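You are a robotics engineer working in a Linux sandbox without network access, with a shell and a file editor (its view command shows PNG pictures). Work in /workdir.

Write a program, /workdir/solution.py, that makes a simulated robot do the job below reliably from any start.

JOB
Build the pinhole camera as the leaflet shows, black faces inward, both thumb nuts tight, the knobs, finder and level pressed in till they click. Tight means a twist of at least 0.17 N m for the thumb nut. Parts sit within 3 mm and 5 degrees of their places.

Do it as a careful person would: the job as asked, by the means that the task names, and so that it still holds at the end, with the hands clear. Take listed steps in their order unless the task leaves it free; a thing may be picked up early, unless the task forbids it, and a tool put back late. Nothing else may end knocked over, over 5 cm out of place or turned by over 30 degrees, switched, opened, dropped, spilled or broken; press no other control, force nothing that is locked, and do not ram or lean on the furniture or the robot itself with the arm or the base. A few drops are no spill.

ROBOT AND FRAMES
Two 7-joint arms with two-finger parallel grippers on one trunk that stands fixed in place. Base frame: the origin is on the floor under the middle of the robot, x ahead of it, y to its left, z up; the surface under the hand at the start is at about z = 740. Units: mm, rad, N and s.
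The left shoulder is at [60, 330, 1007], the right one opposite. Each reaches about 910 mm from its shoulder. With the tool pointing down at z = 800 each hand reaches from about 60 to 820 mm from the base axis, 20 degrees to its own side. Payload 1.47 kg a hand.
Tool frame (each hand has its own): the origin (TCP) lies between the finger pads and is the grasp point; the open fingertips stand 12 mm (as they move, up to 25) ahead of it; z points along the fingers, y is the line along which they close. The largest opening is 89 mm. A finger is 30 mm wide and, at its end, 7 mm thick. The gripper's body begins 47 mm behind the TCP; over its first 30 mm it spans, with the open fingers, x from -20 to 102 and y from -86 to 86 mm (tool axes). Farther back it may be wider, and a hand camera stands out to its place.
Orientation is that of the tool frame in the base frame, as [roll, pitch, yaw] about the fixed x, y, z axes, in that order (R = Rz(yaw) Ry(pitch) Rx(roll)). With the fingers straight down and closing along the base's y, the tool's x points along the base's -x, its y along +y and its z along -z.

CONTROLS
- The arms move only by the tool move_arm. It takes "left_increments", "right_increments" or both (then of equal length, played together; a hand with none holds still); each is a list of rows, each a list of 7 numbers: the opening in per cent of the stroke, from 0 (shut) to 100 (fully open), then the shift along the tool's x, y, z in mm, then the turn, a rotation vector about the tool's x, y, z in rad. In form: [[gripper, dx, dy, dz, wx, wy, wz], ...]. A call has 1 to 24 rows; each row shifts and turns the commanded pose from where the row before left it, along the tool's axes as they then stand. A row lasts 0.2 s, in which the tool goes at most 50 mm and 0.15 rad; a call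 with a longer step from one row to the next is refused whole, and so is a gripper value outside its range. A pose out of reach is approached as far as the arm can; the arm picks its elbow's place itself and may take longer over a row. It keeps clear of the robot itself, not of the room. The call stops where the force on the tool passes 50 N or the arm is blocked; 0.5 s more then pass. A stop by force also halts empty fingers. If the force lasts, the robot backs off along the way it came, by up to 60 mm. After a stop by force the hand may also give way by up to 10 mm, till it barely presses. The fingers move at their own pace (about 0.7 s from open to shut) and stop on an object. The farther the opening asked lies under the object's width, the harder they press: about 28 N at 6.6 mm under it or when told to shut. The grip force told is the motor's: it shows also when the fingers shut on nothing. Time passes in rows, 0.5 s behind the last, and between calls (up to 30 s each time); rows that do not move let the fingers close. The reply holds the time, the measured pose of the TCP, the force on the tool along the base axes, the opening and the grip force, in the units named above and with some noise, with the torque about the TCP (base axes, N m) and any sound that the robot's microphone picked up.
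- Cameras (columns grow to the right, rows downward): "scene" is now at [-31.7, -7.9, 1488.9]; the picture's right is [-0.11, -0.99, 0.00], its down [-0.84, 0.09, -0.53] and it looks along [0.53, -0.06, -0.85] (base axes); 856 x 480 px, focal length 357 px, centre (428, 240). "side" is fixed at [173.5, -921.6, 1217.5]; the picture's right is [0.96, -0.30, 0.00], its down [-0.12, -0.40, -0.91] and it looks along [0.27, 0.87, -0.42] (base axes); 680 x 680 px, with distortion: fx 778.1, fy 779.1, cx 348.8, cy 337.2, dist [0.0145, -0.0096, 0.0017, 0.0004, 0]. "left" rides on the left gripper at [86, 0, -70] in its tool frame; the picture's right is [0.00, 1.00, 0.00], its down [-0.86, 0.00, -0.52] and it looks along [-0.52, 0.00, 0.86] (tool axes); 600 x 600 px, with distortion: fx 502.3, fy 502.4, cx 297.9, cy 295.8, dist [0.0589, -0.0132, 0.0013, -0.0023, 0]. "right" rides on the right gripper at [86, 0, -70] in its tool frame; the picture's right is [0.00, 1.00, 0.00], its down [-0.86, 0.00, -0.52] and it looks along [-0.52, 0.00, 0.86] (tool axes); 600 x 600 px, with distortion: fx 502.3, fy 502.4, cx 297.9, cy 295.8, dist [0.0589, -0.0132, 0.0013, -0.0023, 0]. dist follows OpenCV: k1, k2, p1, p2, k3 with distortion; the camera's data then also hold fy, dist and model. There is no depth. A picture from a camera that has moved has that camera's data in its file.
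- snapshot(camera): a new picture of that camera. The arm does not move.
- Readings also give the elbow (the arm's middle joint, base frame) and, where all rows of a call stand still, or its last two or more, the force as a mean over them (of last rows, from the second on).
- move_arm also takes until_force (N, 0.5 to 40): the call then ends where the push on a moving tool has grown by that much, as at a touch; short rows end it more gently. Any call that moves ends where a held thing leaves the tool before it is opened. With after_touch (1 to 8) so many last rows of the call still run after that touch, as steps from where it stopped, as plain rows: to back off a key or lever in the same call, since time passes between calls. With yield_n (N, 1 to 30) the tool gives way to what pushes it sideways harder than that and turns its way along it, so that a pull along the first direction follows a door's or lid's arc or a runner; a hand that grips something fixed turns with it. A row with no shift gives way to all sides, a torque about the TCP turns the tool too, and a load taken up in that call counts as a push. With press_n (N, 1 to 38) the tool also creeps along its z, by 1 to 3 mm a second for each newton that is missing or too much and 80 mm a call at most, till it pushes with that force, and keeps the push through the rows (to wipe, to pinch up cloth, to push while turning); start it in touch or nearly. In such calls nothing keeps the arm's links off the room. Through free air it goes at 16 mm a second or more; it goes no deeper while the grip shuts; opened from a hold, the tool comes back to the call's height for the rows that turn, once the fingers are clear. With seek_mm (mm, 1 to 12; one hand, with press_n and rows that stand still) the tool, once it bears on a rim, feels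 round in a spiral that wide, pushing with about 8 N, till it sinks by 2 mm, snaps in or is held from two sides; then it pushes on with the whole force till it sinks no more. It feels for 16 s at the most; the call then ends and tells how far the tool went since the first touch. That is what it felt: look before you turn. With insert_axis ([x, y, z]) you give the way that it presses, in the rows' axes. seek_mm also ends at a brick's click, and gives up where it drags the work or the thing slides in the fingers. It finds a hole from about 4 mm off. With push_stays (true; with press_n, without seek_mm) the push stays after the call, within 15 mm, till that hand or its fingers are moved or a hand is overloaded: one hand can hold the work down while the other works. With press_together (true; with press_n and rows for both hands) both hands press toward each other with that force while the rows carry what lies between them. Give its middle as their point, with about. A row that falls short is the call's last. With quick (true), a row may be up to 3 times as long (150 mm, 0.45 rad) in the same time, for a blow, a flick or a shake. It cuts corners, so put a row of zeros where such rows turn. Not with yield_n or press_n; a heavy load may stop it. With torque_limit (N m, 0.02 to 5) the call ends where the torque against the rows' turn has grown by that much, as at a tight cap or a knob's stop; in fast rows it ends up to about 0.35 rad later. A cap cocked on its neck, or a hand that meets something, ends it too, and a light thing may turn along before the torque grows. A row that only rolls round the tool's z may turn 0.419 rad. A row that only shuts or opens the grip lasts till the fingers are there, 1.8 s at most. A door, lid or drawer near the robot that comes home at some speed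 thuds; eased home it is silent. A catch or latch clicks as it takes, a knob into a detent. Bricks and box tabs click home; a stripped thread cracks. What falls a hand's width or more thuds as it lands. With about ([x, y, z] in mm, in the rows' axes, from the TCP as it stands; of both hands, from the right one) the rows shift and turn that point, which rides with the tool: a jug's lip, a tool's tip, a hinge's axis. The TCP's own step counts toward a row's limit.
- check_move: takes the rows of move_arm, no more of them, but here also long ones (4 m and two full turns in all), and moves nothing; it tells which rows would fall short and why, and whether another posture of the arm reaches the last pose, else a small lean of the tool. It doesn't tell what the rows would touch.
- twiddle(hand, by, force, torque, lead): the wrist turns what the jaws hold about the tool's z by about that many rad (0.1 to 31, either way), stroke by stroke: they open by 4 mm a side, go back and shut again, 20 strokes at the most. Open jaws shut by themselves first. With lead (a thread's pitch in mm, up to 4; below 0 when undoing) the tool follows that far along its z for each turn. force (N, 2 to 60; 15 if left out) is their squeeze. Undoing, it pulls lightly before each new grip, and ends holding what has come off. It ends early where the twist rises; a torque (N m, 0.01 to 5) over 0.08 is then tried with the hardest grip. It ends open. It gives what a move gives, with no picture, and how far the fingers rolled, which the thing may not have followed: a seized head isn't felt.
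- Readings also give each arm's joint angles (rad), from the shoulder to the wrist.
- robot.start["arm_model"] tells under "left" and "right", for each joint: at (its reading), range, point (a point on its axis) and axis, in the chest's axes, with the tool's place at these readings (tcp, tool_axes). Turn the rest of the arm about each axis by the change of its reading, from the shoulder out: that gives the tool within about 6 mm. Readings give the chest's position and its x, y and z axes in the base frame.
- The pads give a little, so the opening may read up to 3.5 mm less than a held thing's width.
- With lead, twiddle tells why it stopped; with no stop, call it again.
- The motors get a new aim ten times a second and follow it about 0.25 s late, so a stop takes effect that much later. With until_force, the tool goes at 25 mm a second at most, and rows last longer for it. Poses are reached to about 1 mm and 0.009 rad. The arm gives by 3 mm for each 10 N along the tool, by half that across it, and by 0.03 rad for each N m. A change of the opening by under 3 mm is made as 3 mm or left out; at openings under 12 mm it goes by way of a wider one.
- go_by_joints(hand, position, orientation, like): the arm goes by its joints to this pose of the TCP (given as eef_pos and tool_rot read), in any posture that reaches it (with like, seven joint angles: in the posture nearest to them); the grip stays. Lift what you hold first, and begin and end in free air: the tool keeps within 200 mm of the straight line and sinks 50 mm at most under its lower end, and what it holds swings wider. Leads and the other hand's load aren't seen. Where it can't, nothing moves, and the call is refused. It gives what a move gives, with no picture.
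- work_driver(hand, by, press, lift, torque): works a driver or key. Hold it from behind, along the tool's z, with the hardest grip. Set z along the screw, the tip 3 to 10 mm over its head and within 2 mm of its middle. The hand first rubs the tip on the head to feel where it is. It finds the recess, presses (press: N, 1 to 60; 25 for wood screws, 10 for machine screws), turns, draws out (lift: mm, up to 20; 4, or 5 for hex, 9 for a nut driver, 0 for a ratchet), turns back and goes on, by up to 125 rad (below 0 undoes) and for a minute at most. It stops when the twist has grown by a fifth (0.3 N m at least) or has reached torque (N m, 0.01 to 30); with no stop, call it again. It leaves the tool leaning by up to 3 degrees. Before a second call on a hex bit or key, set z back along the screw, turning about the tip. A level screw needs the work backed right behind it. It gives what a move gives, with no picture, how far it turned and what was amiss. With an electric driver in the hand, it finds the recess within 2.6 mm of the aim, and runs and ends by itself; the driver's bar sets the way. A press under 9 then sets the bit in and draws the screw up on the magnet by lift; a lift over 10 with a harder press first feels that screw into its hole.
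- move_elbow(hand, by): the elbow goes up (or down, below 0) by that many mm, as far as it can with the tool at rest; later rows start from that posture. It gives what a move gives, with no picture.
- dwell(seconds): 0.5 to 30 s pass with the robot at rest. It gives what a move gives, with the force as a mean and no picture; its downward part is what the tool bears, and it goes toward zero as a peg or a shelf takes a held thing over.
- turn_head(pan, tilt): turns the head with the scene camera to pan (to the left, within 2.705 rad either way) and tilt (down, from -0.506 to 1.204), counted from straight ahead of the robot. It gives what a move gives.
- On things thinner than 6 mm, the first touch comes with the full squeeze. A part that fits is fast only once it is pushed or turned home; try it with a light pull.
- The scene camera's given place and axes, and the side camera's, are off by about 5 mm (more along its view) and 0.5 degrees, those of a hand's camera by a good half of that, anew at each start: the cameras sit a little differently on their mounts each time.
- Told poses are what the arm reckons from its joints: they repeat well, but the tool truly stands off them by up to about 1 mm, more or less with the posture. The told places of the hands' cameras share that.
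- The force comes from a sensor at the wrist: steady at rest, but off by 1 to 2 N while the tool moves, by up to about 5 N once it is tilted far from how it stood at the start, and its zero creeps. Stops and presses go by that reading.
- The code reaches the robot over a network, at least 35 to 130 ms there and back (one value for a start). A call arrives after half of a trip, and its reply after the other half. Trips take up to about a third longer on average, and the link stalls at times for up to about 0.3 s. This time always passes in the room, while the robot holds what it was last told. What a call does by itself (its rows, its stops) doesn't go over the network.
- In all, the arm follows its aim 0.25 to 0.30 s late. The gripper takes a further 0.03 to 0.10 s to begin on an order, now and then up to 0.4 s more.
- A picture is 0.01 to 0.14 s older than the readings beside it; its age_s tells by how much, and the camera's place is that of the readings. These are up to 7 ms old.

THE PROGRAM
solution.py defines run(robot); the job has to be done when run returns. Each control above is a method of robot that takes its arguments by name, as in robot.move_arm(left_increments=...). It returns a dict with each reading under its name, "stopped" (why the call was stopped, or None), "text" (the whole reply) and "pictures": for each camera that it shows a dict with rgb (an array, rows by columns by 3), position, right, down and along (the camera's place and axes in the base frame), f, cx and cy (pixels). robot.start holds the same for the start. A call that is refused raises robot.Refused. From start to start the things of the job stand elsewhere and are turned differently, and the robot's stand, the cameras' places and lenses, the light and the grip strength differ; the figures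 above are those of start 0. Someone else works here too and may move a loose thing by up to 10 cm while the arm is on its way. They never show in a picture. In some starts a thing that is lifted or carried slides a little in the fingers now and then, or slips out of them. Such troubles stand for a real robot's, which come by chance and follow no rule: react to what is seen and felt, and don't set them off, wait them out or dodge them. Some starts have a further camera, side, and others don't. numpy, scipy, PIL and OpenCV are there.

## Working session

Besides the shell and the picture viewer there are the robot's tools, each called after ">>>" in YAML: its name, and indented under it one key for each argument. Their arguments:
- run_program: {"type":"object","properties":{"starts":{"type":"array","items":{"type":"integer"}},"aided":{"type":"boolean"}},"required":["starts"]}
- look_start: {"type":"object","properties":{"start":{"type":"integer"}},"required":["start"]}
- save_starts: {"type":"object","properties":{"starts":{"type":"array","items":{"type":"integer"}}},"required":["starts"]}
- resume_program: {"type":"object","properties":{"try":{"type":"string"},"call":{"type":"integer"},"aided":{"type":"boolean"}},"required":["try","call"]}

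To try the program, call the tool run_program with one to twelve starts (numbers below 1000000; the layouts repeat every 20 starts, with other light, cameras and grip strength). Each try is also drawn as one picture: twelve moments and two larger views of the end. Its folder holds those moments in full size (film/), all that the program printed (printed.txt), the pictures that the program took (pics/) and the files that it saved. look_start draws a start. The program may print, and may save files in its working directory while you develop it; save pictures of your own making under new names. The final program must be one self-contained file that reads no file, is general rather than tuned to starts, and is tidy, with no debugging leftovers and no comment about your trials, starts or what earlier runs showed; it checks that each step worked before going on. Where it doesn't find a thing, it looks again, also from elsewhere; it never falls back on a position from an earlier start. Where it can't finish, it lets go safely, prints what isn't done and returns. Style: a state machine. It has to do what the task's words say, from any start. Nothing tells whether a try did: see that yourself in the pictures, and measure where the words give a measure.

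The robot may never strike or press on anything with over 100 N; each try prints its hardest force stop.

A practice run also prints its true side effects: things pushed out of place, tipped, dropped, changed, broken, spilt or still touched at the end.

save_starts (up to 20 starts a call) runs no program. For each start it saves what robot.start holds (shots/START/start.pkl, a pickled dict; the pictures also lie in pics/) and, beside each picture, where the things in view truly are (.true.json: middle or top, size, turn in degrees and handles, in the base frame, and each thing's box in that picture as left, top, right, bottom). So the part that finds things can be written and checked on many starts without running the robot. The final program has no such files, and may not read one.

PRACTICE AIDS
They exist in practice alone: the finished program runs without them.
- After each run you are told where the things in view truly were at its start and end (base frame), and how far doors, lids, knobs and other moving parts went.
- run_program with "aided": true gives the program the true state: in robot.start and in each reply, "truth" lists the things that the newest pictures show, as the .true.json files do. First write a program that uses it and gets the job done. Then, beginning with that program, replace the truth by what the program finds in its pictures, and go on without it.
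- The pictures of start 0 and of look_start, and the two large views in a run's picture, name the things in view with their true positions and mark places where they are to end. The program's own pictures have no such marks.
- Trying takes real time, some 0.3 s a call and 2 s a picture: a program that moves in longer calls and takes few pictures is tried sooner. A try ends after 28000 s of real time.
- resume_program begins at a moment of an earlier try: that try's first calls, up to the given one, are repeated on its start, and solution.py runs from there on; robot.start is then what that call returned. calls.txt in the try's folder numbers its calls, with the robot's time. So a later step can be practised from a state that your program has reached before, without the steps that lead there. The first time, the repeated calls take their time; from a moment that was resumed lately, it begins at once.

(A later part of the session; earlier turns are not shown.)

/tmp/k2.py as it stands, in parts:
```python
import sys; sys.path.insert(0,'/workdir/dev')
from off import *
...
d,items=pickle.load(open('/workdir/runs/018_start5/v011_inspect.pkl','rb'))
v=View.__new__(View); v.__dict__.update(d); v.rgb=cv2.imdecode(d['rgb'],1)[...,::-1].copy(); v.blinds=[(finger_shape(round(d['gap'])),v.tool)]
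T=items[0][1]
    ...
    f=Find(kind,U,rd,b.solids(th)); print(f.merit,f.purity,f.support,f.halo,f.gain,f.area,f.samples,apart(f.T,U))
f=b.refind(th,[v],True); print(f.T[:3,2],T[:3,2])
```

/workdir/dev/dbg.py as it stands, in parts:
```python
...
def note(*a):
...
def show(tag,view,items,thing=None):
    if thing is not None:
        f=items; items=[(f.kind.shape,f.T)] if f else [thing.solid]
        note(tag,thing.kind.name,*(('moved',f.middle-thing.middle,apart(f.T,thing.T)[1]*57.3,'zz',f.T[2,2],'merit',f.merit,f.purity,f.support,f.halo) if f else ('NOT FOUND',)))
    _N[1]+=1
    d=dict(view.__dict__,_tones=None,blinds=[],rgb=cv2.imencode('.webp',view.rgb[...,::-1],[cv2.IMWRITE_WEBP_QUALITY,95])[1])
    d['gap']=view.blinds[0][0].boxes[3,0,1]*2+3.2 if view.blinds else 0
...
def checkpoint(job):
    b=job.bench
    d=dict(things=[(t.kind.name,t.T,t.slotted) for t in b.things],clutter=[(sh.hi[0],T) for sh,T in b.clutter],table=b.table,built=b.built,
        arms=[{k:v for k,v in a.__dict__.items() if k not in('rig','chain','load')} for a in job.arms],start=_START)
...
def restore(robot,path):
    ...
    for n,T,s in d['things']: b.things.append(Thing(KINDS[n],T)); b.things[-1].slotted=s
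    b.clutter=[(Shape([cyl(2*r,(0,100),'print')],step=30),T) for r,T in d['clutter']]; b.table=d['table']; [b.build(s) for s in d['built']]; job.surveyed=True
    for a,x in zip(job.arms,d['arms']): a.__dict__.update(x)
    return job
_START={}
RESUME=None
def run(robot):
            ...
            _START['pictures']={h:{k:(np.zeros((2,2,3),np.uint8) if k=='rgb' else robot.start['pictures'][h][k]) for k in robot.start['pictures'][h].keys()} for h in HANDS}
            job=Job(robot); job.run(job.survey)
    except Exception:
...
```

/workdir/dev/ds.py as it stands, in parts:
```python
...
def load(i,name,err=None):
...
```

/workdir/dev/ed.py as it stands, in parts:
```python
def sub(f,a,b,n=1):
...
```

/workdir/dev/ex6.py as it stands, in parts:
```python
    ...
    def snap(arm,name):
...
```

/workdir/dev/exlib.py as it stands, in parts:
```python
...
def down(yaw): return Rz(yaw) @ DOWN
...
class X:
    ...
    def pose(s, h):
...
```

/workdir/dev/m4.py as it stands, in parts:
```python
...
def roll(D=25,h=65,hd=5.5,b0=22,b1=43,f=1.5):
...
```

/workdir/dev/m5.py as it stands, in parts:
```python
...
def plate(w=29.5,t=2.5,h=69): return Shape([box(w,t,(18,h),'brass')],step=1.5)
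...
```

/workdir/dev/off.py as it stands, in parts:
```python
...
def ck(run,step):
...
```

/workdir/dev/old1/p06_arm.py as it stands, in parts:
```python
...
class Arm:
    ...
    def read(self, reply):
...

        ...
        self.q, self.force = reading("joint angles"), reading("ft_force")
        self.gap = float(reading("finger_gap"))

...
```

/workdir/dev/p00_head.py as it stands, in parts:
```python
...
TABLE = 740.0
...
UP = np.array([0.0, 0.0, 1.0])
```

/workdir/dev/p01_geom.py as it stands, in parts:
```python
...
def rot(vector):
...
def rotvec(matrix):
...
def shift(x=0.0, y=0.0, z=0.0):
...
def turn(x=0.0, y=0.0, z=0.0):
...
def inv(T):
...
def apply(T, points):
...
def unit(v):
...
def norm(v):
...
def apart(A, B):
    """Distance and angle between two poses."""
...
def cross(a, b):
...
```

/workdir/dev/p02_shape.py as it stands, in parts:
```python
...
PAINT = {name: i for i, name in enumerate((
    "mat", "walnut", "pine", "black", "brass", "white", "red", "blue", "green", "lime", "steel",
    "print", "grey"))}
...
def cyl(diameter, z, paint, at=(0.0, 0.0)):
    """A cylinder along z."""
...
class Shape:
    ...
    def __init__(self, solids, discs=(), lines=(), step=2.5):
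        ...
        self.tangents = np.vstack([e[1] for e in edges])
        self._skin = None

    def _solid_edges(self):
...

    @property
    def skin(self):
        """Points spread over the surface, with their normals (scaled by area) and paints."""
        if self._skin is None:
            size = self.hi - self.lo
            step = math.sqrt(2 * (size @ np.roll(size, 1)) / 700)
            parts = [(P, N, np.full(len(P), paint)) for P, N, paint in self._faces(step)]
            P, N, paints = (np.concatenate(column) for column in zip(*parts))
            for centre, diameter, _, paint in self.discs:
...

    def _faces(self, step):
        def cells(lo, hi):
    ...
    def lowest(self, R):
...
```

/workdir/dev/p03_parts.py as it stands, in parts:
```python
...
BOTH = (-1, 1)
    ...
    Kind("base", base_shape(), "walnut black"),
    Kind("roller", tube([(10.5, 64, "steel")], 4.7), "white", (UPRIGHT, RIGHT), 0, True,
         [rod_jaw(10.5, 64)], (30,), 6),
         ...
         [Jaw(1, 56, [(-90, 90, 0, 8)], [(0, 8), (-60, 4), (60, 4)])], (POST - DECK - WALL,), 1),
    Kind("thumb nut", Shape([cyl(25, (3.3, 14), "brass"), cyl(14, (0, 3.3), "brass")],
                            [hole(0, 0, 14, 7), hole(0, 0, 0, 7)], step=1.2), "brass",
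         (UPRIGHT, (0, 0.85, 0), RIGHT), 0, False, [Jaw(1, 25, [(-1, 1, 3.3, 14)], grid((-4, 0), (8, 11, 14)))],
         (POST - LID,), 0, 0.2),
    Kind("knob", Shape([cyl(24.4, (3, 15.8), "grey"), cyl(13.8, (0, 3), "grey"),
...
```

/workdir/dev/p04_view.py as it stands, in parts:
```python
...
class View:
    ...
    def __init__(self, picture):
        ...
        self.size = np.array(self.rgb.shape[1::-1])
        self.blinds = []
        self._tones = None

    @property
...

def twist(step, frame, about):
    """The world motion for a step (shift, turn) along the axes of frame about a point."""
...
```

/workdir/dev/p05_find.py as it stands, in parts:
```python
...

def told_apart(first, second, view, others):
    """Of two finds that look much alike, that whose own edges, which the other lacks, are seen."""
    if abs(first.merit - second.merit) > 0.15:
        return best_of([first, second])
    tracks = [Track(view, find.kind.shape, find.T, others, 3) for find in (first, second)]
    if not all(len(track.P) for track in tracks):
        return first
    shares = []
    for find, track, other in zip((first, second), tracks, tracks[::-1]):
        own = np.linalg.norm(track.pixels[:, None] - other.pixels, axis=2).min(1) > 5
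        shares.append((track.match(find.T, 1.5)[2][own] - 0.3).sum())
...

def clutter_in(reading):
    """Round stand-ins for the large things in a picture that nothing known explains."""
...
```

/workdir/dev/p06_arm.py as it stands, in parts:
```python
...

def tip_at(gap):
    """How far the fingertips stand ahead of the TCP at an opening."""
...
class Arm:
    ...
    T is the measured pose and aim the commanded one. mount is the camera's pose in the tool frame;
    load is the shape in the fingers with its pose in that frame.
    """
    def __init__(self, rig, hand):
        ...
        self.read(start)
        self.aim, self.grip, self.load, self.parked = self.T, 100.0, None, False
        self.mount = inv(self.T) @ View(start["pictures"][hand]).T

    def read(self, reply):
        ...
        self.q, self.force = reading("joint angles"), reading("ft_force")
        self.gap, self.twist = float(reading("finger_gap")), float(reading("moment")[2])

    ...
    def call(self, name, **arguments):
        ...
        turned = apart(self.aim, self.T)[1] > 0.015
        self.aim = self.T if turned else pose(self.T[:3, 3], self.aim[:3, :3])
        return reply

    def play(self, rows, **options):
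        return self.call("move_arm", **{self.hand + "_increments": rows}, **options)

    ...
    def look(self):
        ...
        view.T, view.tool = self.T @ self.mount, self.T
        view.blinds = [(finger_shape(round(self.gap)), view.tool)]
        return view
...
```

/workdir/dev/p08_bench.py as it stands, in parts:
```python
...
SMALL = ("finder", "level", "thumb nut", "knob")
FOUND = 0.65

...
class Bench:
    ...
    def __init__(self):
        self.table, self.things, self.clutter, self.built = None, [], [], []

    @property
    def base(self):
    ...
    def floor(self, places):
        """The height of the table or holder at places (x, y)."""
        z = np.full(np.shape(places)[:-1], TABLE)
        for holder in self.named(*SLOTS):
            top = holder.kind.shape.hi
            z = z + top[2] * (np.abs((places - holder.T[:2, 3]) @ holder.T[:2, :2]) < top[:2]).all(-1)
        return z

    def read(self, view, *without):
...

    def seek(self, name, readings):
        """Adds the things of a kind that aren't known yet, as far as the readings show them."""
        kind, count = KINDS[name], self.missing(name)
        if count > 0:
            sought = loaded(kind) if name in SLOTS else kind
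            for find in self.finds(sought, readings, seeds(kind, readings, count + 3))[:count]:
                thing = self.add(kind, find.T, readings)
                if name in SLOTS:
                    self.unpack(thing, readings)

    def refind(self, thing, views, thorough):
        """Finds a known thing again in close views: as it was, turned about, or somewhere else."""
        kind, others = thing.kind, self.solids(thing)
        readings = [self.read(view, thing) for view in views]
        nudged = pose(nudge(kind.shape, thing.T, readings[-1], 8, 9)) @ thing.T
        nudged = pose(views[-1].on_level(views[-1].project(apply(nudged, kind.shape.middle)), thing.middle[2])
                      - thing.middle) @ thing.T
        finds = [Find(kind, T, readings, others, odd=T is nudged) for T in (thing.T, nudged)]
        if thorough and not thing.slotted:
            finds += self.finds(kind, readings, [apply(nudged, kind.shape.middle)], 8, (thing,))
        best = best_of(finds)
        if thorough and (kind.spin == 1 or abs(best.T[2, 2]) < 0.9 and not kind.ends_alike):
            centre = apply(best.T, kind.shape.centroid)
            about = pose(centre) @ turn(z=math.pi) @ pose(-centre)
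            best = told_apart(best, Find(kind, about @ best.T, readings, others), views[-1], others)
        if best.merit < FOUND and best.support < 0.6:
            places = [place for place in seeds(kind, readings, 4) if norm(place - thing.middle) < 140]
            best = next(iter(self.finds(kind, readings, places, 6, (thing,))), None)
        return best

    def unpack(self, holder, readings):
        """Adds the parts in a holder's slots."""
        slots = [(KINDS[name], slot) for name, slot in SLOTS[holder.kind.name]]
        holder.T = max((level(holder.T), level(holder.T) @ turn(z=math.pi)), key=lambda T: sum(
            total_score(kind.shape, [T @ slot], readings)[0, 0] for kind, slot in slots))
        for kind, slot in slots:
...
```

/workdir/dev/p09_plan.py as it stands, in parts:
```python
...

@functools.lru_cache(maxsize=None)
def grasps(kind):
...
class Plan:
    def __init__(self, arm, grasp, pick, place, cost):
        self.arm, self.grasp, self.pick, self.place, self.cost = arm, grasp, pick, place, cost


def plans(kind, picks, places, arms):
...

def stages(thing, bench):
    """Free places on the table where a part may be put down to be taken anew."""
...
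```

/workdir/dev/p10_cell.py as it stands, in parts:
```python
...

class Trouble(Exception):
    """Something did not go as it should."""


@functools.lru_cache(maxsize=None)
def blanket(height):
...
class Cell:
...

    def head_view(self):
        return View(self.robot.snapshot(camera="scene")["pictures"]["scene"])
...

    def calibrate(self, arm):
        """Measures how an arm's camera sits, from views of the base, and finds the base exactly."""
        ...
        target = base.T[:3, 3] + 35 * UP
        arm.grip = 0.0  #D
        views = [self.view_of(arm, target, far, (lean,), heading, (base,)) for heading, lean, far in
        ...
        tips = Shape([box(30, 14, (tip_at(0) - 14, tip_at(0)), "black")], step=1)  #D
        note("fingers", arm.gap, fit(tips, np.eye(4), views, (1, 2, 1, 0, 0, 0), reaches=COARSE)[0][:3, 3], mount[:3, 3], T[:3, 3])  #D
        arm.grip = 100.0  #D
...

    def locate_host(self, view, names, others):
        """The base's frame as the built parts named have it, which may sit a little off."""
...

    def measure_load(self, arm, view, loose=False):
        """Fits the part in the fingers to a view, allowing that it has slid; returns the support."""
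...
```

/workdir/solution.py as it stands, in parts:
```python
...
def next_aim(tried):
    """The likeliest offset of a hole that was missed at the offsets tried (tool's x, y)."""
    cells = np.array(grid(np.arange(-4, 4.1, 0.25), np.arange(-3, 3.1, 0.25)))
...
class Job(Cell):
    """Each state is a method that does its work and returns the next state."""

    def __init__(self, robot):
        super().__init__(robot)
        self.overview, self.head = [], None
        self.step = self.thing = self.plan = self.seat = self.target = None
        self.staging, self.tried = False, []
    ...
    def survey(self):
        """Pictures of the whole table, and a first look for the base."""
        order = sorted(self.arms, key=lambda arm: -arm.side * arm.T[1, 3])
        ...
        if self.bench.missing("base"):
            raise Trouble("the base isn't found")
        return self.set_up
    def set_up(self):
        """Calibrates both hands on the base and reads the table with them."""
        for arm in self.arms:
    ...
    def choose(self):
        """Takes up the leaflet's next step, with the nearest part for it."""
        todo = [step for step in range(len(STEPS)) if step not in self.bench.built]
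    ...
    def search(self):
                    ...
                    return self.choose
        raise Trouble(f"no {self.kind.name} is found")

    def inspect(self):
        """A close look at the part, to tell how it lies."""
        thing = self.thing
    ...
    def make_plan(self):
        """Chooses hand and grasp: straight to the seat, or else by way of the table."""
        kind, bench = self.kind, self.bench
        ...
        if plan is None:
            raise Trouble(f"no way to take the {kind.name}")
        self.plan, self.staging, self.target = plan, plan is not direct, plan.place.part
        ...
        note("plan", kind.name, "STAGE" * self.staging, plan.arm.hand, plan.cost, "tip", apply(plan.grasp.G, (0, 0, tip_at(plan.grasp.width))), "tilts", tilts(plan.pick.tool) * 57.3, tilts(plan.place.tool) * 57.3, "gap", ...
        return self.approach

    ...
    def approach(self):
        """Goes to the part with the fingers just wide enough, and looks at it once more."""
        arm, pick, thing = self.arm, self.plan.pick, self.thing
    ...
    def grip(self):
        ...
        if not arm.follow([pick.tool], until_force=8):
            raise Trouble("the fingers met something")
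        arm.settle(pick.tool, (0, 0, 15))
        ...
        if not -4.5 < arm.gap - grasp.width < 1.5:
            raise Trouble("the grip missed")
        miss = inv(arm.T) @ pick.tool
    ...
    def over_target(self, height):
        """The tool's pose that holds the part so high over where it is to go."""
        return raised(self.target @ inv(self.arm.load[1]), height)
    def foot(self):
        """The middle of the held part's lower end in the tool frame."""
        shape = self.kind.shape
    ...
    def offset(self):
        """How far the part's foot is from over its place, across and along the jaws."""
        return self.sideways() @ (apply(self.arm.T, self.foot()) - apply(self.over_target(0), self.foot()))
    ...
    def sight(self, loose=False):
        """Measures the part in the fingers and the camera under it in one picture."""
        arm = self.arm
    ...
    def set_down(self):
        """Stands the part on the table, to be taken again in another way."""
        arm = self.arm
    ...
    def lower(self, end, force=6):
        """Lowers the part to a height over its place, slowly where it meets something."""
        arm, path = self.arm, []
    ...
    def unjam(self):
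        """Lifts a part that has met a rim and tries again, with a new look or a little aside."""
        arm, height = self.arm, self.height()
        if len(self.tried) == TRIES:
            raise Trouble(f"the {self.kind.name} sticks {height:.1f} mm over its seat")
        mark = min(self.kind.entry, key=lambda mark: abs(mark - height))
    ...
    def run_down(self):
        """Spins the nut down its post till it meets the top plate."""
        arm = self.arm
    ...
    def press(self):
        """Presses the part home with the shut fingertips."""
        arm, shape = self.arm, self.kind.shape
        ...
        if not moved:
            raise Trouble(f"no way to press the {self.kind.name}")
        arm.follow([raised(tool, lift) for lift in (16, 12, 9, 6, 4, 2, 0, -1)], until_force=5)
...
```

View /workdir/v/a.png

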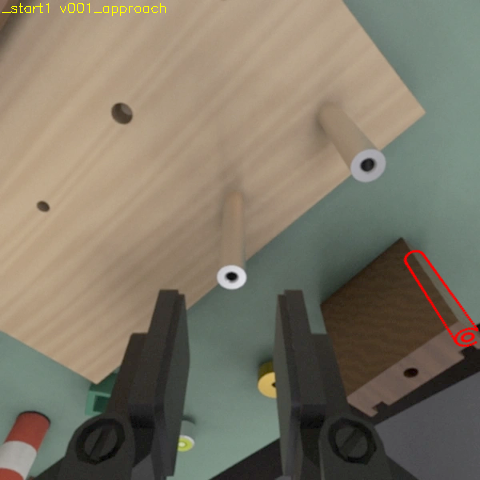

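```bash
cd /workdir/dev; export OMP_NUM_THREADS=1; mkdir -p old2; cp p*.py dbg.py old2/; cat > /tmp/e.py <<'E'
import sys; sys.path.insert(0,'/workdir/dev')
from ed import sub
# --- view: ridges + snap
sub('p04_view.py','''        self.blinds = []
        self._tones = None
''','''        self.blinds = []
''')
sub('p04_view.py','''    @property
    def tones(self):
        """The picture in linear light, smoothed a little and scaled to a middle of one."""
        if self._tones is None:
            smooth = cv2.GaussianBlur(LINEAR[self.rgb], (0, 0), 0.7)
            self._tones = smooth / max(0.03, np.median(smooth[::8, ::8, 1]))
        return self._tones
''','''    @functools.cached_property
    def tones(self):
        """The picture in linear light, smoothed a little and scaled to a middle of one."""
        smooth = cv2.GaussianBlur(LINEAR[self.rgb], (0, 0), 0.7)
        return smooth / max(0.03, np.median(smooth[::8, ::8, 1]))

    @functools.cached_property
    def ridges(self):
        """For eight directions, how clear an edge with that normal is near each pixel (0 to 255)."""
        gx, gy = (cv2.Sobel(self.tones, -1, *order, scale=1 / 8) for order in ((1, 0), (0, 1)))
        xx, xy, yy = ((a * b).sum(2) for a, b in ((gx, gx), (gx, gy), (gy, gy)))
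        scale = 50 / (self.tones.mean(2) + 0.06) ** 0.7
        slopes = [scale * np.sqrt(np.abs(c * c * xx + 2 * c * s * xy + s * s * yy))
                  for c, s in ((math.cos(k * math.pi / 8), math.sin(k * math.pi / 8)) for k in range(8))]
        clear = (np.maximum(slopes[k] - 1.3 * slopes[k - 4] - 1, 0) for k in range(8))
        return np.array([cv2.blur(cv2.dilate((255 * c / (c + 4)).astype(np.uint8), None), (3, 3)) for c in clear])
''')
sub('p04_view.py','''def twist(step''','''def snap(shape, T, view, span, others=(), axes=((1, 0, 0), (0, 1, 0))):
    """A pose shifted along two axes to where most of its edges lie on the picture's."""
    P, D = view.outline(shape, T, others)
    if len(P) < 10:
        return T
    few = slice(None, None, 1 + len(P) // 150)
    W = apply(T, P[few])
    normals = view.normals(W, D[few] @ T[:3, :3].T)[1]
    directions = np.rint(np.arctan2(normals[:, 1], normals[:, 0]) * 8 / math.pi).astype(int) % 8
    steps = np.linspace(-span, span, 33)
    shifts = np.array(list(itertools.product(steps, steps))) @ np.asarray(axes, float)
    u, v = np.clip(np.rint(view.project(W + shifts[:, None])), 0, view.size - 1).astype(int).T
    scores = view.ridges[directions[:, None], v, u].mean(0) - 10 * (shifts ** 2).sum(1) / span ** 2
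    return pose(shifts[scores.argmax()]) @ T


def evidence(view, shapes_poses, others=()):
    """For two rival (shape, pose), how well the edges that the other one lacks are borne out."""
    tracks = [Track(view, shape, T, others, 3) for shape, T in shapes_poses]
    if not all(len(track.P) for track in tracks):
        return [0.0, 0.0]
    owns = [np.linalg.norm(a.pixels[:, None] - b.pixels, axis=2).min(1) > 5 for a, b in (tracks, tracks[::-1])]
    return [float((track.match(T, 1.5)[2][own] - 0.3).sum())
            for track, own, (_, T) in zip(tracks, owns, shapes_poses)]


def twist(step''')
a=open('p05_find.py').read(); i=a.index('def told_apart'); j=a.index('def clutter_in')
open('p05_find.py','w').write(a[:i]+'''def told_apart(first, second, view, others):
    """Of two finds that look much alike, that whose own edges, which the other lacks, are seen."""
    if abs(first.merit - second.merit) > 0.25:
        return best_of([first, second])
    shares = evidence(view, [(find.kind.shape, find.T) for find in (first, second)], others)
    note("told apart", shares)  #D
    return second if shares[1] > shares[0] else first


'''+a[j:])
sub('p02_shape.py','''        self._skin = None
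''','')
a=open('p02_shape.py').read(); i=a.index('    @property\n    def skin'); j=a.index('    def _faces')
open('p02_shape.py','w').write(a[:i]+'''    @functools.cached_property
    def skin(self):
        """Points spread over the surface, with their normals (scaled by area) and paints."""
        size = self.hi - self.lo
        step = math.sqrt(2 * (size @ np.roll(size, 1)) / 700)
        parts = [(P, N, np.full(len(P), paint)) for P, N, paint in self._faces(step)]
        P, N, paints = (np.concatenate(column) for column in zip(*parts))
        for centre, diameter, _, paint in self.discs:
            paints[np.linalg.norm(P - centre, axis=1) < diameter / 2] = PAINT[paint]
        keep = self.paint_at(P + 0.05 * unit(N)) < 0
        return P[keep], N[keep], paints[keep]

    @property
    def centroid(self):
        return np.average(self.skin[0], 0, np.linalg.norm(self.skin[1], axis=1))

'''+a[j:])
a=open('p08_bench.py').read(); i=a.index('    def seek'); j=a.index('    def unpack')
open('p08_bench.py','w').write(a[:i]+'''    def seek(self, name, readings):
        """Adds the things of a kind that aren't known yet, as far as the readings show them."""
        kind, count = KINDS[name], self.missing(name)
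        if count > 0:
            sought = loaded(kind) if name in SLOTS else kind
            finds = self.finds(sought, readings, seeds(kind, readings, count + 3 + len(self.mistakes)))
            for find in finds:
                find.merit -= 0.35 * sum(kind is other and norm(find.middle - place) < 25
                                         for other, place in self.mistakes)
            for find in sorted(finds, key=lambda find: -find.merit)[:count]:
                if find.merit > FOUND:
                    note("seek", name, find.middle, find.T[2, 2], find.merit, find.purity, find.support)  #D
                    thing = self.add(kind, find.T, readings)
                    if name in SLOTS:
                        self.unpack(thing, readings)

    def refind(self, thing, view, thorough):
        """Finds a known thing again in a close view; if thorough, however it lies and is turned."""
        kind, shape, others = thing.kind, thing.kind.shape, self.solids(thing)
        readings, near = [self.read(view, thing)], near_to(others, shape, thing.T)
        middle = thing.middle + nudge(shape, thing.T, readings[0], 8, 9)
        middle = view.on_level(view.project(middle), thing.middle[2])
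        finds = [Find(kind, T, readings, others) for T in (thing.T, snap(shape, thing.T, view, 10, near))]
        finds.append(Find(kind, pose(middle - thing.middle) @ thing.T, readings, others, odd=True))
        if thorough and not thing.slotted:
            finds += self.finds(kind, readings, [middle], 8, (thing,))
        best = best_of(finds)
        if thorough and (kind.spin == 1 or abs(best.T[2, 2]) < 0.9 and not kind.ends_alike):
            centre = apply(best.T, shape.centroid)
            about = snap(shape, pose(centre) @ turn(z=math.pi) @ pose(-centre) @ best.T, view, 6, near)
            best = told_apart(best, Find(kind, about, readings, others), view, near)
        self.doubt = best  #D
        return best if best.merit > SURE or best.support > (0.5 if thing.slotted else 0.7) else None

'''+a[j:])
sub('p08_bench.py','FOUND = 0.65','FOUND, SURE = 0.65, 0.9')
sub('p08_bench.py','''        self.table, self.things, self.clutter, self.built = None, [], [], []
''','''        self.table, self.things, self.clutter, self.built = None, [], [], []
        self.mistakes = []
''')
sub('p08_bench.py','''        """The height of the table or holder at places (x, y)."""
        z = np.full(np.shape(places)[:-1], TABLE)
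        for holder in self.named(*SLOTS):
            top = holder.kind.shape.hi
            z = z + top[2] * (np.abs((places - holder.T[:2, 3]) @ holder.T[:2, :2]) < top[:2]).all(-1)
        return z
''','''        """The height of the table, a holder or the camera's top at places (x, y)."""
        z = np.full(np.shape(places)[:-1], TABLE)
        tops = [(holder.T, holder.kind.shape.hi) for holder in self.named(*SLOTS)]
        if self.named("base"):
            closed = any(STEPS[step][0] == "top plate" for step in self.built)
            tops.append((self.base.T, (90, 28, LID) if closed else (90, 40, DECK)))
        for T, top in tops:
            z = z + top[2] * (np.abs((places - T[:2, 3]) @ T[:2, :2]) < top[:2]).all(-1)
        return z
''')
sub('p03_parts.py','''tube([(10.5, 64, "steel")], 4.7)''','''Shape([cyl(10.5, (0, 64), "steel")], [hole(0, 0, z, d, paint=paint) for z in (0, 64)
                                                        for d, paint in ((10.5, "white"), (4.7, "black"))], step=1.5)''')
sub('p03_parts.py','''(UPRIGHT, (0, 0.85, 0), RIGHT), 0, False, [Jaw(1, 25, [(-1, 1, 3.3, 14)], grid((-4, 0), (8, 11, 14)))],
         (POST - LID,), 0, 0.2),''','''(UPRIGHT, (0, 0.85, 0), RIGHT, OVER), 0, False,
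         [Jaw(1, 25, [(-1, 1, 3.3, 14)], grid((-4, -2, 0, 3, 6), (2, 5, 8, 11, 14)))],
         (POST - LID,), 0, 0.2, stands=(UPRIGHT, RIGHT)),''')
# --- arm
sub('p06_arm.py','''def tip_at(gap):''','''class Trouble(Exception):
    """Something did not go as it should."""


def tip_at(gap):''')
sub('p06_arm.py','''        self.gap, self.twist = float(reading("finger_gap")), float(reading("moment")[2])''','''        self.gap = float(reading("finger_gap"))''')
sub('p06_arm.py','''        self.aim, self.grip, self.load, self.parked = self.T, 100.0, None, False
''','''        self.aim, self.grip, self.parked = self.T, 100.0, False
        self.load, self.load_width = None, 0.0
''')
sub('p06_arm.py','''        self.aim = self.T if turned else pose(self.T[:3, 3], self.aim[:3, :3])
''','''        self.aim = self.T if turned else pose(self.T[:3, 3], self.aim[:3, :3])
        if self.load and self.gap < self.load_width - 1.6:
            self.load = None
            raise Trouble("the part has slipped out of the fingers")
''')
sub('p06_arm.py','''load is the shape in the fingers with its pose in that frame.''','''load is the shape in the fingers, load_width wide, with its pose in that frame.''')
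a=open('p10_cell.py').read(); i=a.index('class Trouble'); j=a.index('@functools')
a=a[:i]+a[j:]; i=a.index('    def measure_load')
a=a[:i]+'''    def fit_load(self, arm, view, H, loose=False):
        """Fits the pose H of the part in the fingers to a view; returns the pose and its support."""
        shape, axes, about = arm.load[0], view.tool[:3, :3], apply(view.tool, (0, 0, 12))
        T, others = view.tool @ H, [self.bench.base.solid]
        if loose:
            turns = (twist(np.array([0, 0, 0, 0, pitch, 0]), axes, about) for pitch in (0, -0.08, 0.08, -0.2, 0.2))
            starts = [T] + [snap(shape, swung @ T, view, 12, others, axes.T[::2]) for swung in turns]
            results = [fit(shape, T, [view], (2, 0.3, 2, 0.002, 0.05, 0.002), axes, about, others, COARSE[1:])
                       for T in starts]
        else:
            results = [fit(shape, T, [view], (0.6, 0.25, 0.1, 0.002, 0.003, 0.002), axes, about, others)]
        T, share, _ = max(results, key=lambda result: result[1] - 0.004 * apart(result[0], view.tool @ H)[0])
        D = inv(view.tool) @ T @ inv(H)  #D
        note("loose" if loose else "load", D[:3, 3], rotvec(D)[1] * 57.3, share)  #D
        return inv(view.tool) @ T, share

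    def measure_load(self, arm, view):
        """Looks whether the part has slid in the fingers, and if so makes sure against another
        background."""
        shape, H = arm.load
        (held, share), (slid, better) = (self.fit_load(arm, view, H, loose) for loose in (False, True))
        if better > share + 0.04 and np.abs(apply(slid, shape.points) - apply(held, shape.points)).max() > 2:
            show("slid", view, [(shape, view.tool @ slid), (shape, view.tool @ held)])  #D
            here, obstacles = arm.aim, Obstacles(self.bench.solids())
            up = cleared(here, arm.balls(), self.obstacles())
            asides = [pose(60 * k * self.bench.base.T[:3, 1]) @ up for k in BOTH]
            asides.sort(key=lambda T: T[:3, 3] @ -view.T[:3, 2])
            aside = next((T for T in asides if is_free([T], arm.balls(), obstacles) and arm.reaches([up, T])), up)
            arm.follow([up, aside], stride=20, rest=1)
            view = arm.look()
            arm.follow([up, here], stride=20, rest=1)
            (held, share), (slid, better) = (self.fit_load(arm, view, T) for T in (held, slid))
            show("slid2", view, [(shape, view.tool @ slid), (shape, view.tool @ held)])  #D
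            if better > share + 0.03:
                note("SLID")  #D
                held = slid
        arm.load = shape, held

    def hold_down(self, arm, point, worker):
        """Sets the shut fingertips on a point and bears down, leaning away from the other hand,
        which is to spin about its z at the pose worker. Tells whether there was a way."""
        tips, radii = hand_balls(0)
        away = math.atan2(*(point - worker[:3, 3])[1::-1])
        tools = []
        for lean, bearing, spin in grid((0.3, 0.45, 0.6), (0, -0.6, 0.6), np.arange(4) * QUARTER):
            T = turn(z=away + bearing) @ turn(y=lean) @ turn(z=spin) @ pose(rotation=DOWN)
            points = apply(T, tips[radii == 0])
            tools.append(pose(point - points[points[:, 2] < points[:, 2].min() + 0.5].mean(0)) @ T)
        sweep = Shape([cyl(216, (-160, -45), "print"), cyl(130, (-400, 25), "print")], step=200)
        Q, costs = arm.chain.solve(tools, arm.q)
        obstacles = Obstacles(self.bench.solids())
        for k, tool in enumerate(tools):
            room = Obstacles([(sweep, worker)]).room(apply(tool, tips), radii, 60.0)
            free = room > 20 and room_for([raised(tool, 4)], 0, obstacles) > 2
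            costs[k] += tilts(tool) + 0.1 * abs(Q[k, 6] - arm.q[6]) - room / 20 if free else np.inf
        arm.grip = 0.0
        for k in np.argsort(costs)[:min(np.isfinite(costs).sum(), 8)]:
            if self.move(arm, raised(tools[k], 22)) and arm.reaches([raised(tools[k], -4)]):
                arm.follow([raised(tools[k], lift) for lift in (16, 11, 7, 4, 2, 0, -2, -4)], until_force=4)
                arm.play([[0.0] * 7] * 5, press_n=10, push_stays=True)
                note("held down", arm.hand, tilts(tools[k]) * 57.3, (arm.T - tools[k])[:3, 3], arm.force)  #D
                return True
        return False
'''
open('p10_cell.py','w').write(a)
sub('dbg.py','''    d=dict(view.__dict__,_tones=None,blinds=[],''','''    d=dict({k:v for k,v in view.__dict__.items() if k not in('tones','ridges')},blinds=[],''')
sub('dbg.py','''        f=items; items=[(f.kind.shape,f.T)] if f else [thing.solid]
        note(tag,thing.kind.name,*(('moved',f.middle-thing.middle,apart(f.T,thing.T)[1]*57.3,'zz',f.T[2,2],'merit',f.merit,f.purity,f.support,f.halo) if f else ('NOT FOUND',)))''','''        ok=items; f=ok or _JOB[0].bench.doubt; items=[(f.kind.shape,f.T)]
        note(tag,thing.kind.name,'moved' if ok else 'NOT FOUND',f.middle-thing.middle,apart(f.T,thing.T)[1]*57.3,'zz',f.T[2,2],'merit',f.merit,f.purity,f.support,f.halo)''')
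sub('dbg.py','_START={}','_START={}; _JOB=[None]')
sub('dbg.py','''    b=job.bench
    d=dict(things''','''    b=job.bench; _JOB[0]=job
    d=dict(things''')
sub('dbg.py','''built=b.built,''','''built=b.built,slack=job.slack,''')
sub('dbg.py','''job.surveyed=True
''','''job.surveyed=True; job.slack=d.get('slack',[]); _JOB[0]=job
''')
sub('dbg.py','''job=Job(robot); job.run(job.survey)''','''_JOB[0]=job=Job(robot); job.run(job.survey)''')
E
python /tmp/e.py
cat > p11_job.py <<'E'
# ---------------------------------------------------------------- the job as a state machine

CLICKS = ("knob", "level", "finder")
EASY, TRIES, PATIENCE = 6.5, 12, 7
NUT_TWIST, NUT_LEAD, NUT_START = 0.24, 0.8, 6.8


def next_aim(tried):
    """The likeliest offset of a hole that was missed at the offsets tried (tool's x, y)."""
    cells = np.array(grid(np.arange(-4, 4.1, 0.25), np.arange(-3, 3.1, 0.25)))
    belief = (1 + ((cells / (1.0, 0.6)) ** 2).sum(1)) ** -2
    for miss in tried:
        belief *= 1 - 0.92 * np.exp(-(((cells - miss) / 0.6) ** 2).sum(1) ** 2)
    near = np.linalg.norm(cells[:, None] - cells, axis=2) < 0.55
    return cells[(near @ belief).argmax()]


class Job(Cell):
    """Each state is a method that does its work and returns the next state.

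    step is the leaflet's step at hand, thing the part for it and plan the way to take it. target
    is where the part is to go: its seat (in the base's frame), or the table when staging.
    slack lists the steps whose nuts are run down but not tight yet.
    """

    def __init__(self, robot):
        super().__init__(robot)
        self.overview, self.head = [], None
        self.step = self.thing = self.plan = self.seat = self.target = self.last_seen = None
        self.staging, self.tried, self.slack, self.shunned = False, [], [], set()
        self.troubles = self.stagings = self.presses = 0

    @property
    def arm(self):
        return self.plan.arm

    @property
    def kind(self):
        return KINDS[STEPS[self.step][0]]

    def run(self, state):
        while state:
            note("==", state.__name__)  #D
            try:
                state = state()
            except (Trouble, self.robot.Refused) as trouble:
                print(f"{state.__name__}: {trouble}")
                note("TROUBLE", state.__name__, trouble)  #D
                self.troubles += 1
                state = self.recover if self.troubles < PATIENCE + 4 else None

    # Finding out how things stand

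    def survey(self):
        """Pictures of the whole table, and a first look for the base."""
        order = sorted(self.arms, key=lambda arm: -arm.side * arm.T[1, 3])
        self.overview, self.bench = [], Bench()
        for arm in order:
            self.park(arm)
            self.overview.append((arm, arm.look()))
        for arm in order:
            middle = (490 + 60 * (-1) ** self.troubles * min(self.troubles, 1), arm.side * 120, TABLE)
            if self.travel(arm, arm.viewpoint(middle, 540 - 25 * self.troubles, -arm.side * 0.2)):
                self.overview.append((arm, arm.look()))
            self.park(arm)
        self.head = self.head_view()
        self.bench.survey([view for _, view in self.overview], self.head, ("leaflet", "tray", "rack", "base"))
        if self.bench.missing("base"):
            raise Trouble("the base isn't found")
        return self.set_up

    def set_up(self):
        """Calibrates both hands on the base and reads the table with them."""
        for arm in self.arms:
            self.calibrate(arm)
        for arm, view in self.overview:
            view.T = view.tool @ arm.mount
        self.bench.things = [self.bench.base]
        self.bench.survey([view for _, view in self.overview], self.head, ("leaflet", "tray", "rack") + LOOSE)
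        self.look_for(LOOSE)
        self.surveyed = True
        return self.choose

    def choose(self):
        """Takes up the leaflet's next step, with the nearest part for it."""
        todo = [step for step in range(len(STEPS)) if step not in self.bench.built]
        if self.slack and STEPS[todo[0]][0] != "thumb nut":
            if self.step < todo[0]: self.step = todo[0]; checkpoint(self); self.step -= 1  #D
            return self.tighten
        if not todo:
            return self.finish
        if todo[0] != self.step:
            self.step, self.shunned, self.last_seen = todo[0], set(), None
            self.troubles = self.stagings = 0
            checkpoint(self)  #D
        seat = (self.bench.base.T @ STEPS[self.step][1])[:3, 3]
        things = self.bench.named(self.kind.name)
        if not things or self.last_seen is not None:
            return self.search
        self.thing = min(things, key=lambda thing: norm(thing.middle - seat))
        return self.make_plan if self.thing.slotted and self.kind.spin != 1 and not self.troubles else self.inspect

    def search(self):
        """Looks for a part whose place isn't known, first where it was last seen."""
        first, self.last_seen = self.last_seen, None
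        self.look_for([self.kind.name], first)
        if not self.bench.named(self.kind.name):
            raise Trouble(f"no {self.kind.name} is found")
        return self.choose

    def inspect(self):
        """A close look at the part, to tell how it lies."""
        thing = self.thing
        arms = sorted(self.arms, key=lambda arm: 150 * arm.parked - arm.side * thing.middle[1])
        views = (self.view_of(arm, thing.middle, far + thing.kind.shape.radius, leans, without=(thing,))
                 for far, leans in ((190, (0.3, 0.54, 0.1)), (240, (0.6, 0.8))) for arm in arms)
        for view in itertools.islice(filter(None, views), 2):
            find = self.bench.refind(thing, view, True)
            show("inspect", view, find, thing)  #D
            if find:
                thing.T = find.T
                return self.make_plan
        self.bench.things.remove(thing)
        self.bench.mistakes.append((thing.kind, thing.middle))
        self.last_seen = thing.middle
        raise Trouble(f"the {thing.kind.name} isn't where it was seen")

    # Taking a part

    def make_plan(self):
        """Chooses hand and grasp: straight to the seat, or else by way of the table."""
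        kind, bench = self.kind, self.bench
        solids, seat = bench.solids(self.thing), bench.base.T @ STEPS[self.step][1]
        picks = Sites(alike(kind, self.thing.T), solids)
        seats = Sites([seat @ likeness for likeness in kind.likenesses()], solids, kind.fall,
                      steepest=0.04 if kind.name == "thumb nut" else STEEPEST)
        costs = {arm: 0.4 * arm.parked for arm in self.arms}
        plan = direct = self.first_possible(plans(kind, picks, seats, costs))
        if self.stagings < 4 and (direct is None or direct.cost > EASY):
            limit, onward = direct.cost - 2.5 if direct else np.inf, {}

            def leads_on(first):
                key = first.place.part.tobytes()
                if key not in onward and len(onward) < 6:
                    onward[key] = next(plans(kind, Sites(alike(kind, first.place.part), solids), seats, costs), None)
                return onward.get(key) and onward[key].cost < limit

            firsts = list(itertools.islice(plans(kind, picks, stages(self.thing, bench), costs), 30))
            plan = self.first_possible(filter(leads_on, firsts)) or direct or self.first_possible(firsts)
        if plan is None:
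            self.shunned = set()
            raise Trouble(f"no way to take the {kind.name}")
        self.plan, self.staging, self.target = plan, plan is not direct, plan.place.part
        self.seat = inv(bench.base.T) @ plan.place.part
        note("plan", kind.name, "STAGE" * self.staging, plan.arm.hand, plan.cost, "tip", apply(plan.grasp.G, (0, 0, tip_at(plan.grasp.width))), "tilts", tilts(plan.pick.tool) * 57.3, tilts(plan.place.tool) * 57.3, "gap", plan.pick.gap, "early", plan.place.early)  #D
        return self.approach

    def first_possible(self, candidates):
        """The first of some plans that the arm can go through, by the robot's own word."""
        refused = set()
        for plan in candidates:
            if plan.sort not in self.shunned | refused:
                if self.within_reach(plan):
                    return plan
                refused.add(plan.sort)
                if len(refused) == 10:
                    break
        return None

    def approach(self):
        """Goes to the part with the fingers just wide enough, and looks at it once more."""
        arm, pick, thing = self.arm, self.plan.pick, self.thing
        arm.grip = 100 * pick.gap / STROKE
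        if not self.travel(arm, pick.tool @ shift(z=-BACK_OFF)) or not arm.reaches([pick.tool]):
            self.shunned.add(self.plan.sort)
            return self.make_plan
        view = arm.look()
        find = self.bench.refind(thing, view, False)
        show("approach", view, find, thing)  #D
        if not find:
            raise Trouble(f"the {self.kind.name} isn't seen before the fingers")
        found = spun_like(self.kind, find.T, thing.T)
        change, thing.T = found @ inv(thing.T), found
        far, angle = apart(change @ pick.part, pick.part)
        if far > 7 or angle > 0.15:
            raise Trouble(f"the {self.kind.name} doesn't lie as it did")
        pick.part, pick.tool = change @ pick.part, change @ pick.tool
        return self.grip

    def grip(self):
        arm, pick, grasp = self.arm, self.plan.pick, self.plan.grasp
        arm.follow(backed(pick.tool, BACK_OFF - 5))
        if not arm.follow([pick.tool], until_force=8) and apart(arm.T, pick.tool)[0] > 2:
            self.shunned.add(self.plan.sort)
            raise Trouble("the fingers met something")
        arm.settle(pick.tool, (0, 0, 15))
        arm.set_gap(0)
        note("gap", arm.gap, grasp.width, arm.force)  #D
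        if not -min(3.0, 0.6 * grasp.width) < arm.gap - grasp.width < 1.5:
            arm.set_gap(pick.gap)
            raise Trouble("the grip missed")
        miss = inv(arm.T) @ pick.tool
        arm.load = self.kind.shape, pose(miss[:3, 3] * (1, 0, 1), rot(rotvec(miss) * (0, 1, 0))) @ inv(grasp.G)
        arm.load_width = min(arm.gap, grasp.width)
        self.bench.things.remove(self.thing)
        if not arm.follow([cleared(arm.aim, arm.balls(), self.obstacles())], stride=16):
            raise Trouble(f"the {self.kind.name} can't be lifted")
        return self.carry

    # Setting it in place

    def over_target(self, height):
        """The tool's pose that holds the part so high over where it is to go."""
        return raised(self.target @ inv(self.arm.load[1]), height)

    def foot(self):
        """The middle of the held part's lower end in the tool frame."""
        shape = self.kind.shape
        return apply(inv(self.over_target(0)), self.target[:3, 3] - shape.lowest(self.target[:3, :3]) * UP)

    def height(self):
        return self.arm.T[2, 3] - self.over_target(0)[2, 3]

    def offset(self):
        """How far the part's foot is from over its place, across and along the jaws."""
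        return self.sideways() @ (apply(self.arm.T, self.foot()) - apply(self.over_target(0), self.foot()))

    def sideways(self):
        across = unit(self.arm.T[:3, 1] * (1, 1, 0))
        return np.array([cross(across, UP), across])

    def sight(self, doubt=False):
        """Measures the part in the fingers and the camera under it in one picture."""
        arm = self.arm
        view = arm.look()
        if doubt:
            self.measure_load(arm, view)
        else:
            arm.load = arm.load[0], self.fit_load(arm, view, arm.load[1])[0]
        held = [(arm.load[0], view.tool @ arm.load[1])]
        if not self.staging:
            if not self.locate_base(view, held):
                self.find_base(arm)
            self.target = self.locate_host(view, self.kind.hosts, held) @ self.seat
        show("sight", view, held + [self.bench.base.solid])  #D

    def carry(self):
        """Brings the part over its place, which may have moved meanwhile."""
        arm = self.arm
        for _ in range(4):
            if not self.travel(arm, cleared(self.over_target(0), arm.balls(), self.obstacles())):
                self.shunned.add(self.plan.sort)
                raise Trouble(f"no way to carry the {self.kind.name}")
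            self.sight(True)
            if norm(self.offset()) < 20:
                return self.set_down if self.staging else self.align
        raise Trouble("the camera isn't made out")

    def set_down(self):
        """Stands the part on the table, to be taken again in another way."""
        arm = self.arm
        arm.follow([self.over_target(self.height()), self.over_target(14)], stride=20)
        arm.settle(self.over_target(14), within=3)
        self.lower(self.plan.place.early or -5, 3)
        self.thing, self.stagings = Thing(self.kind, self.target), self.stagings + 1
        self.shunned = set()
        self.let_go()
        self.bench.things.append(self.thing)
        return self.inspect

    def align(self):
        arm, hover = self.arm, self.kind.entry[0] + 4
        arm.follow([self.over_target(self.height()), self.over_target(min(self.height(), hover + 10))], stride=20)
        arm.follow([self.over_target(hover)], rest=1, until_force=5)
        for _ in range(3):
            self.sight()
            goal = self.over_target(hover)
            far = apart(goal, arm.T)[0]
            if far > 15:
                return self.carry
            arm.settle(goal, self.foot())
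            if far < 2.5:
                break
        self.tried = []
        note("aligned", self.offset(), rotvec(inv(self.target) @ arm.T @ arm.load[1]) * 57.3)  #D
        return self.insert

    def lower(self, end, force=6):
        """Lowers the part to a height over its place, slowly where it meets something."""
        arm, path = self.arm, []
        start = height = self.height()
        while height > end:
            slow = any(-2 < height - mark < 5 for mark in (*self.kind.entry, 0))
            height = max(height - (1.4 if slow else 4), end)
            path.append(raised(arm.aim, height - start))
        if path:
            arm.follow(path, until_force=force)
        note("lowered", self.height(), self.offset(), arm.force)  #D
        return self.height()

    def insert(self):
        early = self.plan.place.early
        height = self.lower(early or -2)
        if self.kind.name == "thumb nut":
            return self.unjam if height > NUT_START else self.run_down
        if self.kind.name in CLICKS:
            return self.unjam if height > self.kind.entry[0] - 1.2 else self.release
        return self.unjam if height > max(early + 1.5, 4) else self.release

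    def unjam(self):
        """Lifts a part that has met a rim and tries again, with a new look or a little aside."""
        arm, height = self.arm, self.height()
        if len(self.tried) == TRIES:
            raise Trouble(f"the {self.kind.name} sticks {height:.1f} mm over its seat")
        mark = min(self.kind.entry, key=lambda mark: abs(mark - height))
        if 1.5 < abs(mark - height) < 5:
            arm.load, height = (arm.load[0], inv(arm.T) @ raised(arm.T @ arm.load[1], mark - height)), mark
        touched = arm.T
        arm.follow([raised(arm.aim, 3)], rest=1)
        if len(self.tried) % 4 == 0:
            self.sight(height > self.kind.entry[0] - 3)
        self.tried.append(self.offset() + self.sideways() @ (apply(touched, self.foot()) - apply(arm.T, self.foot())))
        aside = next_aim(self.tried)
        arm.settle(pose(aside @ self.sideways()) @ self.over_target(height + 3), self.foot())
        note("retry", len(self.tried), "missed", self.tried[-1], "aim", aside)  #D
        return self.insert

    def let_go(self):
        arm = self.arm
        arm.load = None
        arm.set_gap(self.plan.place.gap)
        arm.follow(backed(arm.aim, 30), stride=10)
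        arm.grip = max(arm.grip, 60)
        arm.follow([raised(arm.aim, 25)], rest=1)

    def release(self):
        self.let_go()
        self.presses = 0
        return self.press if self.kind.name in CLICKS else self.verify

    # Fastening and checking it

    def run_down(self):
        """Spins the nut down its post till it meets the top plate."""
        arm = self.arm
        arm.load = None
        for _ in range(4):
            reply = arm.call("twiddle", hand=arm.hand, by=20.0, force=15, torque=0.06, lead=NUT_LEAD)
            if reply["stopped"]:
                break
        self.plan.place.gap = arm.gap
        return self.release

    def tighten(self):
        """One hand holds the camera down by one nut while the other turns the other nut tight."""
        bench, step = self.bench, self.slack[0]
        seat = STEPS[step][1]
        near, far = (apply(bench.base.T, seat[:3, 3] * (k, 1, 1)) for k in (1, -1))
        arms = sorted(self.arms, key=lambda arm: arm.side * (far - near)[1])
        for arm, helper, needed in ((*arms, True), (*arms[::-1], True), (*arms, False), (*arms[::-1], False)):
            over = self.plumb(arm, near + (4 + tip_at(25)) * UP, 40)
            arm.grip = 100 * 40 / STROKE
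            if self.travel(arm, raised(over, 35)) and (self.hold_down(helper, far + 14 * UP, over) or not needed):
                break
        else:
            raise Trouble("no way to the thumb nut")
        if not self.locate_base(arm.look()):
            raise Trouble("the camera isn't made out")
        over = pose(apply(bench.base.T, seat[:3, 3]) - near) @ over
        if not arm.follow([raised(over, 30), over], until_force=8):
            raise Trouble("the fingers met something")
        arm.settle(over)
        reply = arm.call("twiddle", hand=arm.hand, by=8.0, force=30, torque=NUT_TWIST, lead=NUT_LEAD / 8)
        for each in (arm, helper):
            each.follow([raised(each.aim, 40 * (not each.parked))], stride=15)
        if "torque" not in (reply["stopped"] or ""):
            raise Trouble("the thumb nut isn't tight yet")
        self.slack.remove(step)
        return self.choose

    def press(self):
        """Presses the part home with the shut fingertips."""
        arm, shape = self.arm, self.kind.shape
        tool, arm.grip = self.plumb(arm, self.target[:3, 3] + (shape.hi[2] + tip_at(0)) * UP, 0), 0.0
        self.bench.things.append(Thing(self.kind, raised(self.target, min(self.kind.entry[0], 15))))
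        moved = self.travel(arm, raised(tool, 24))
        self.bench.things.pop()
        if not moved:
            raise Trouble(f"no way to press the {self.kind.name}")
        self.rig.heard, self.presses = "", self.presses + 1
        arm.follow([raised(tool, lift) for lift in (19, 15, 12, 9, 6, 4, 2, 0, -1)], until_force=4)
        note("touch", arm.T[2, 3] - tool[2, 3])  #D
        arm.play([[0.0] * 7] * 8, press_n=30 if self.kind.name in CLICKS else 8)
        note("pressed", arm.T[2, 3] - tool[2, 3], arm.force)  #D
        arm.follow([raised(tool, 25)], stride=10)
        arm.grip = 60
        arm.follow([raised(tool, 55)], rest=1)
        return self.verify

    def verify(self):
        """Looks whether the part sits on its seat."""
        bench, shape, views = self.bench, self.kind.shape, [self.arm.look()]
        self.locate_base(views[0], [(shape, self.target)])
        for again in (True, False):
            seat = bench.base.T @ self.seat
            T, share, count = fit(shape, seat, views, (0.7, 0.7, 3, 0.02, 0.02, 0.02), about=seat[:3, 3],
                                  others=[bench.base.solid], reaches=COARSE[1:])
            far, angle = apart(seat, T)
            note("verify", (inv(seat) @ T)[:3, 3], rotvec(inv(seat) @ T) * 57.3, share, count)  #D
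            show("verify", views[-1], [(shape, T), bench.base.solid])  #D
            if share > 0.5 and far < 2.5 and angle < 0.07:
                bench.build(self.step)
                self.slack += [self.step] * (self.kind.name == "thumb nut")
                return self.choose
            if again:
                top = seat[:3, 3] + shape.hi[2] * UP
                views = list(filter(None, [self.view_of(self.arm, top, 200, (0.6, 0.4), 1.5, (bench.base,))])) or views
                self.locate_base(views[0], [(shape, seat)])
        if share > 0.5 and not self.presses:
            return self.press
        self.last_seen = seat[:3, 3]
        raise Trouble(f"the {self.kind.name} isn't seen on its seat")

    # When something has gone wrong, and at the end

    def recover(self):
        """Frees the hands and takes the step up anew, or gives up."""
        if self.plan and self.bench.missing(self.kind.name) > 0 and self.last_seen is None:
            self.last_seen = self.arm.T[:3, 3]
        for arm in self.arms:
            if arm.load:
                self.put_down(arm)
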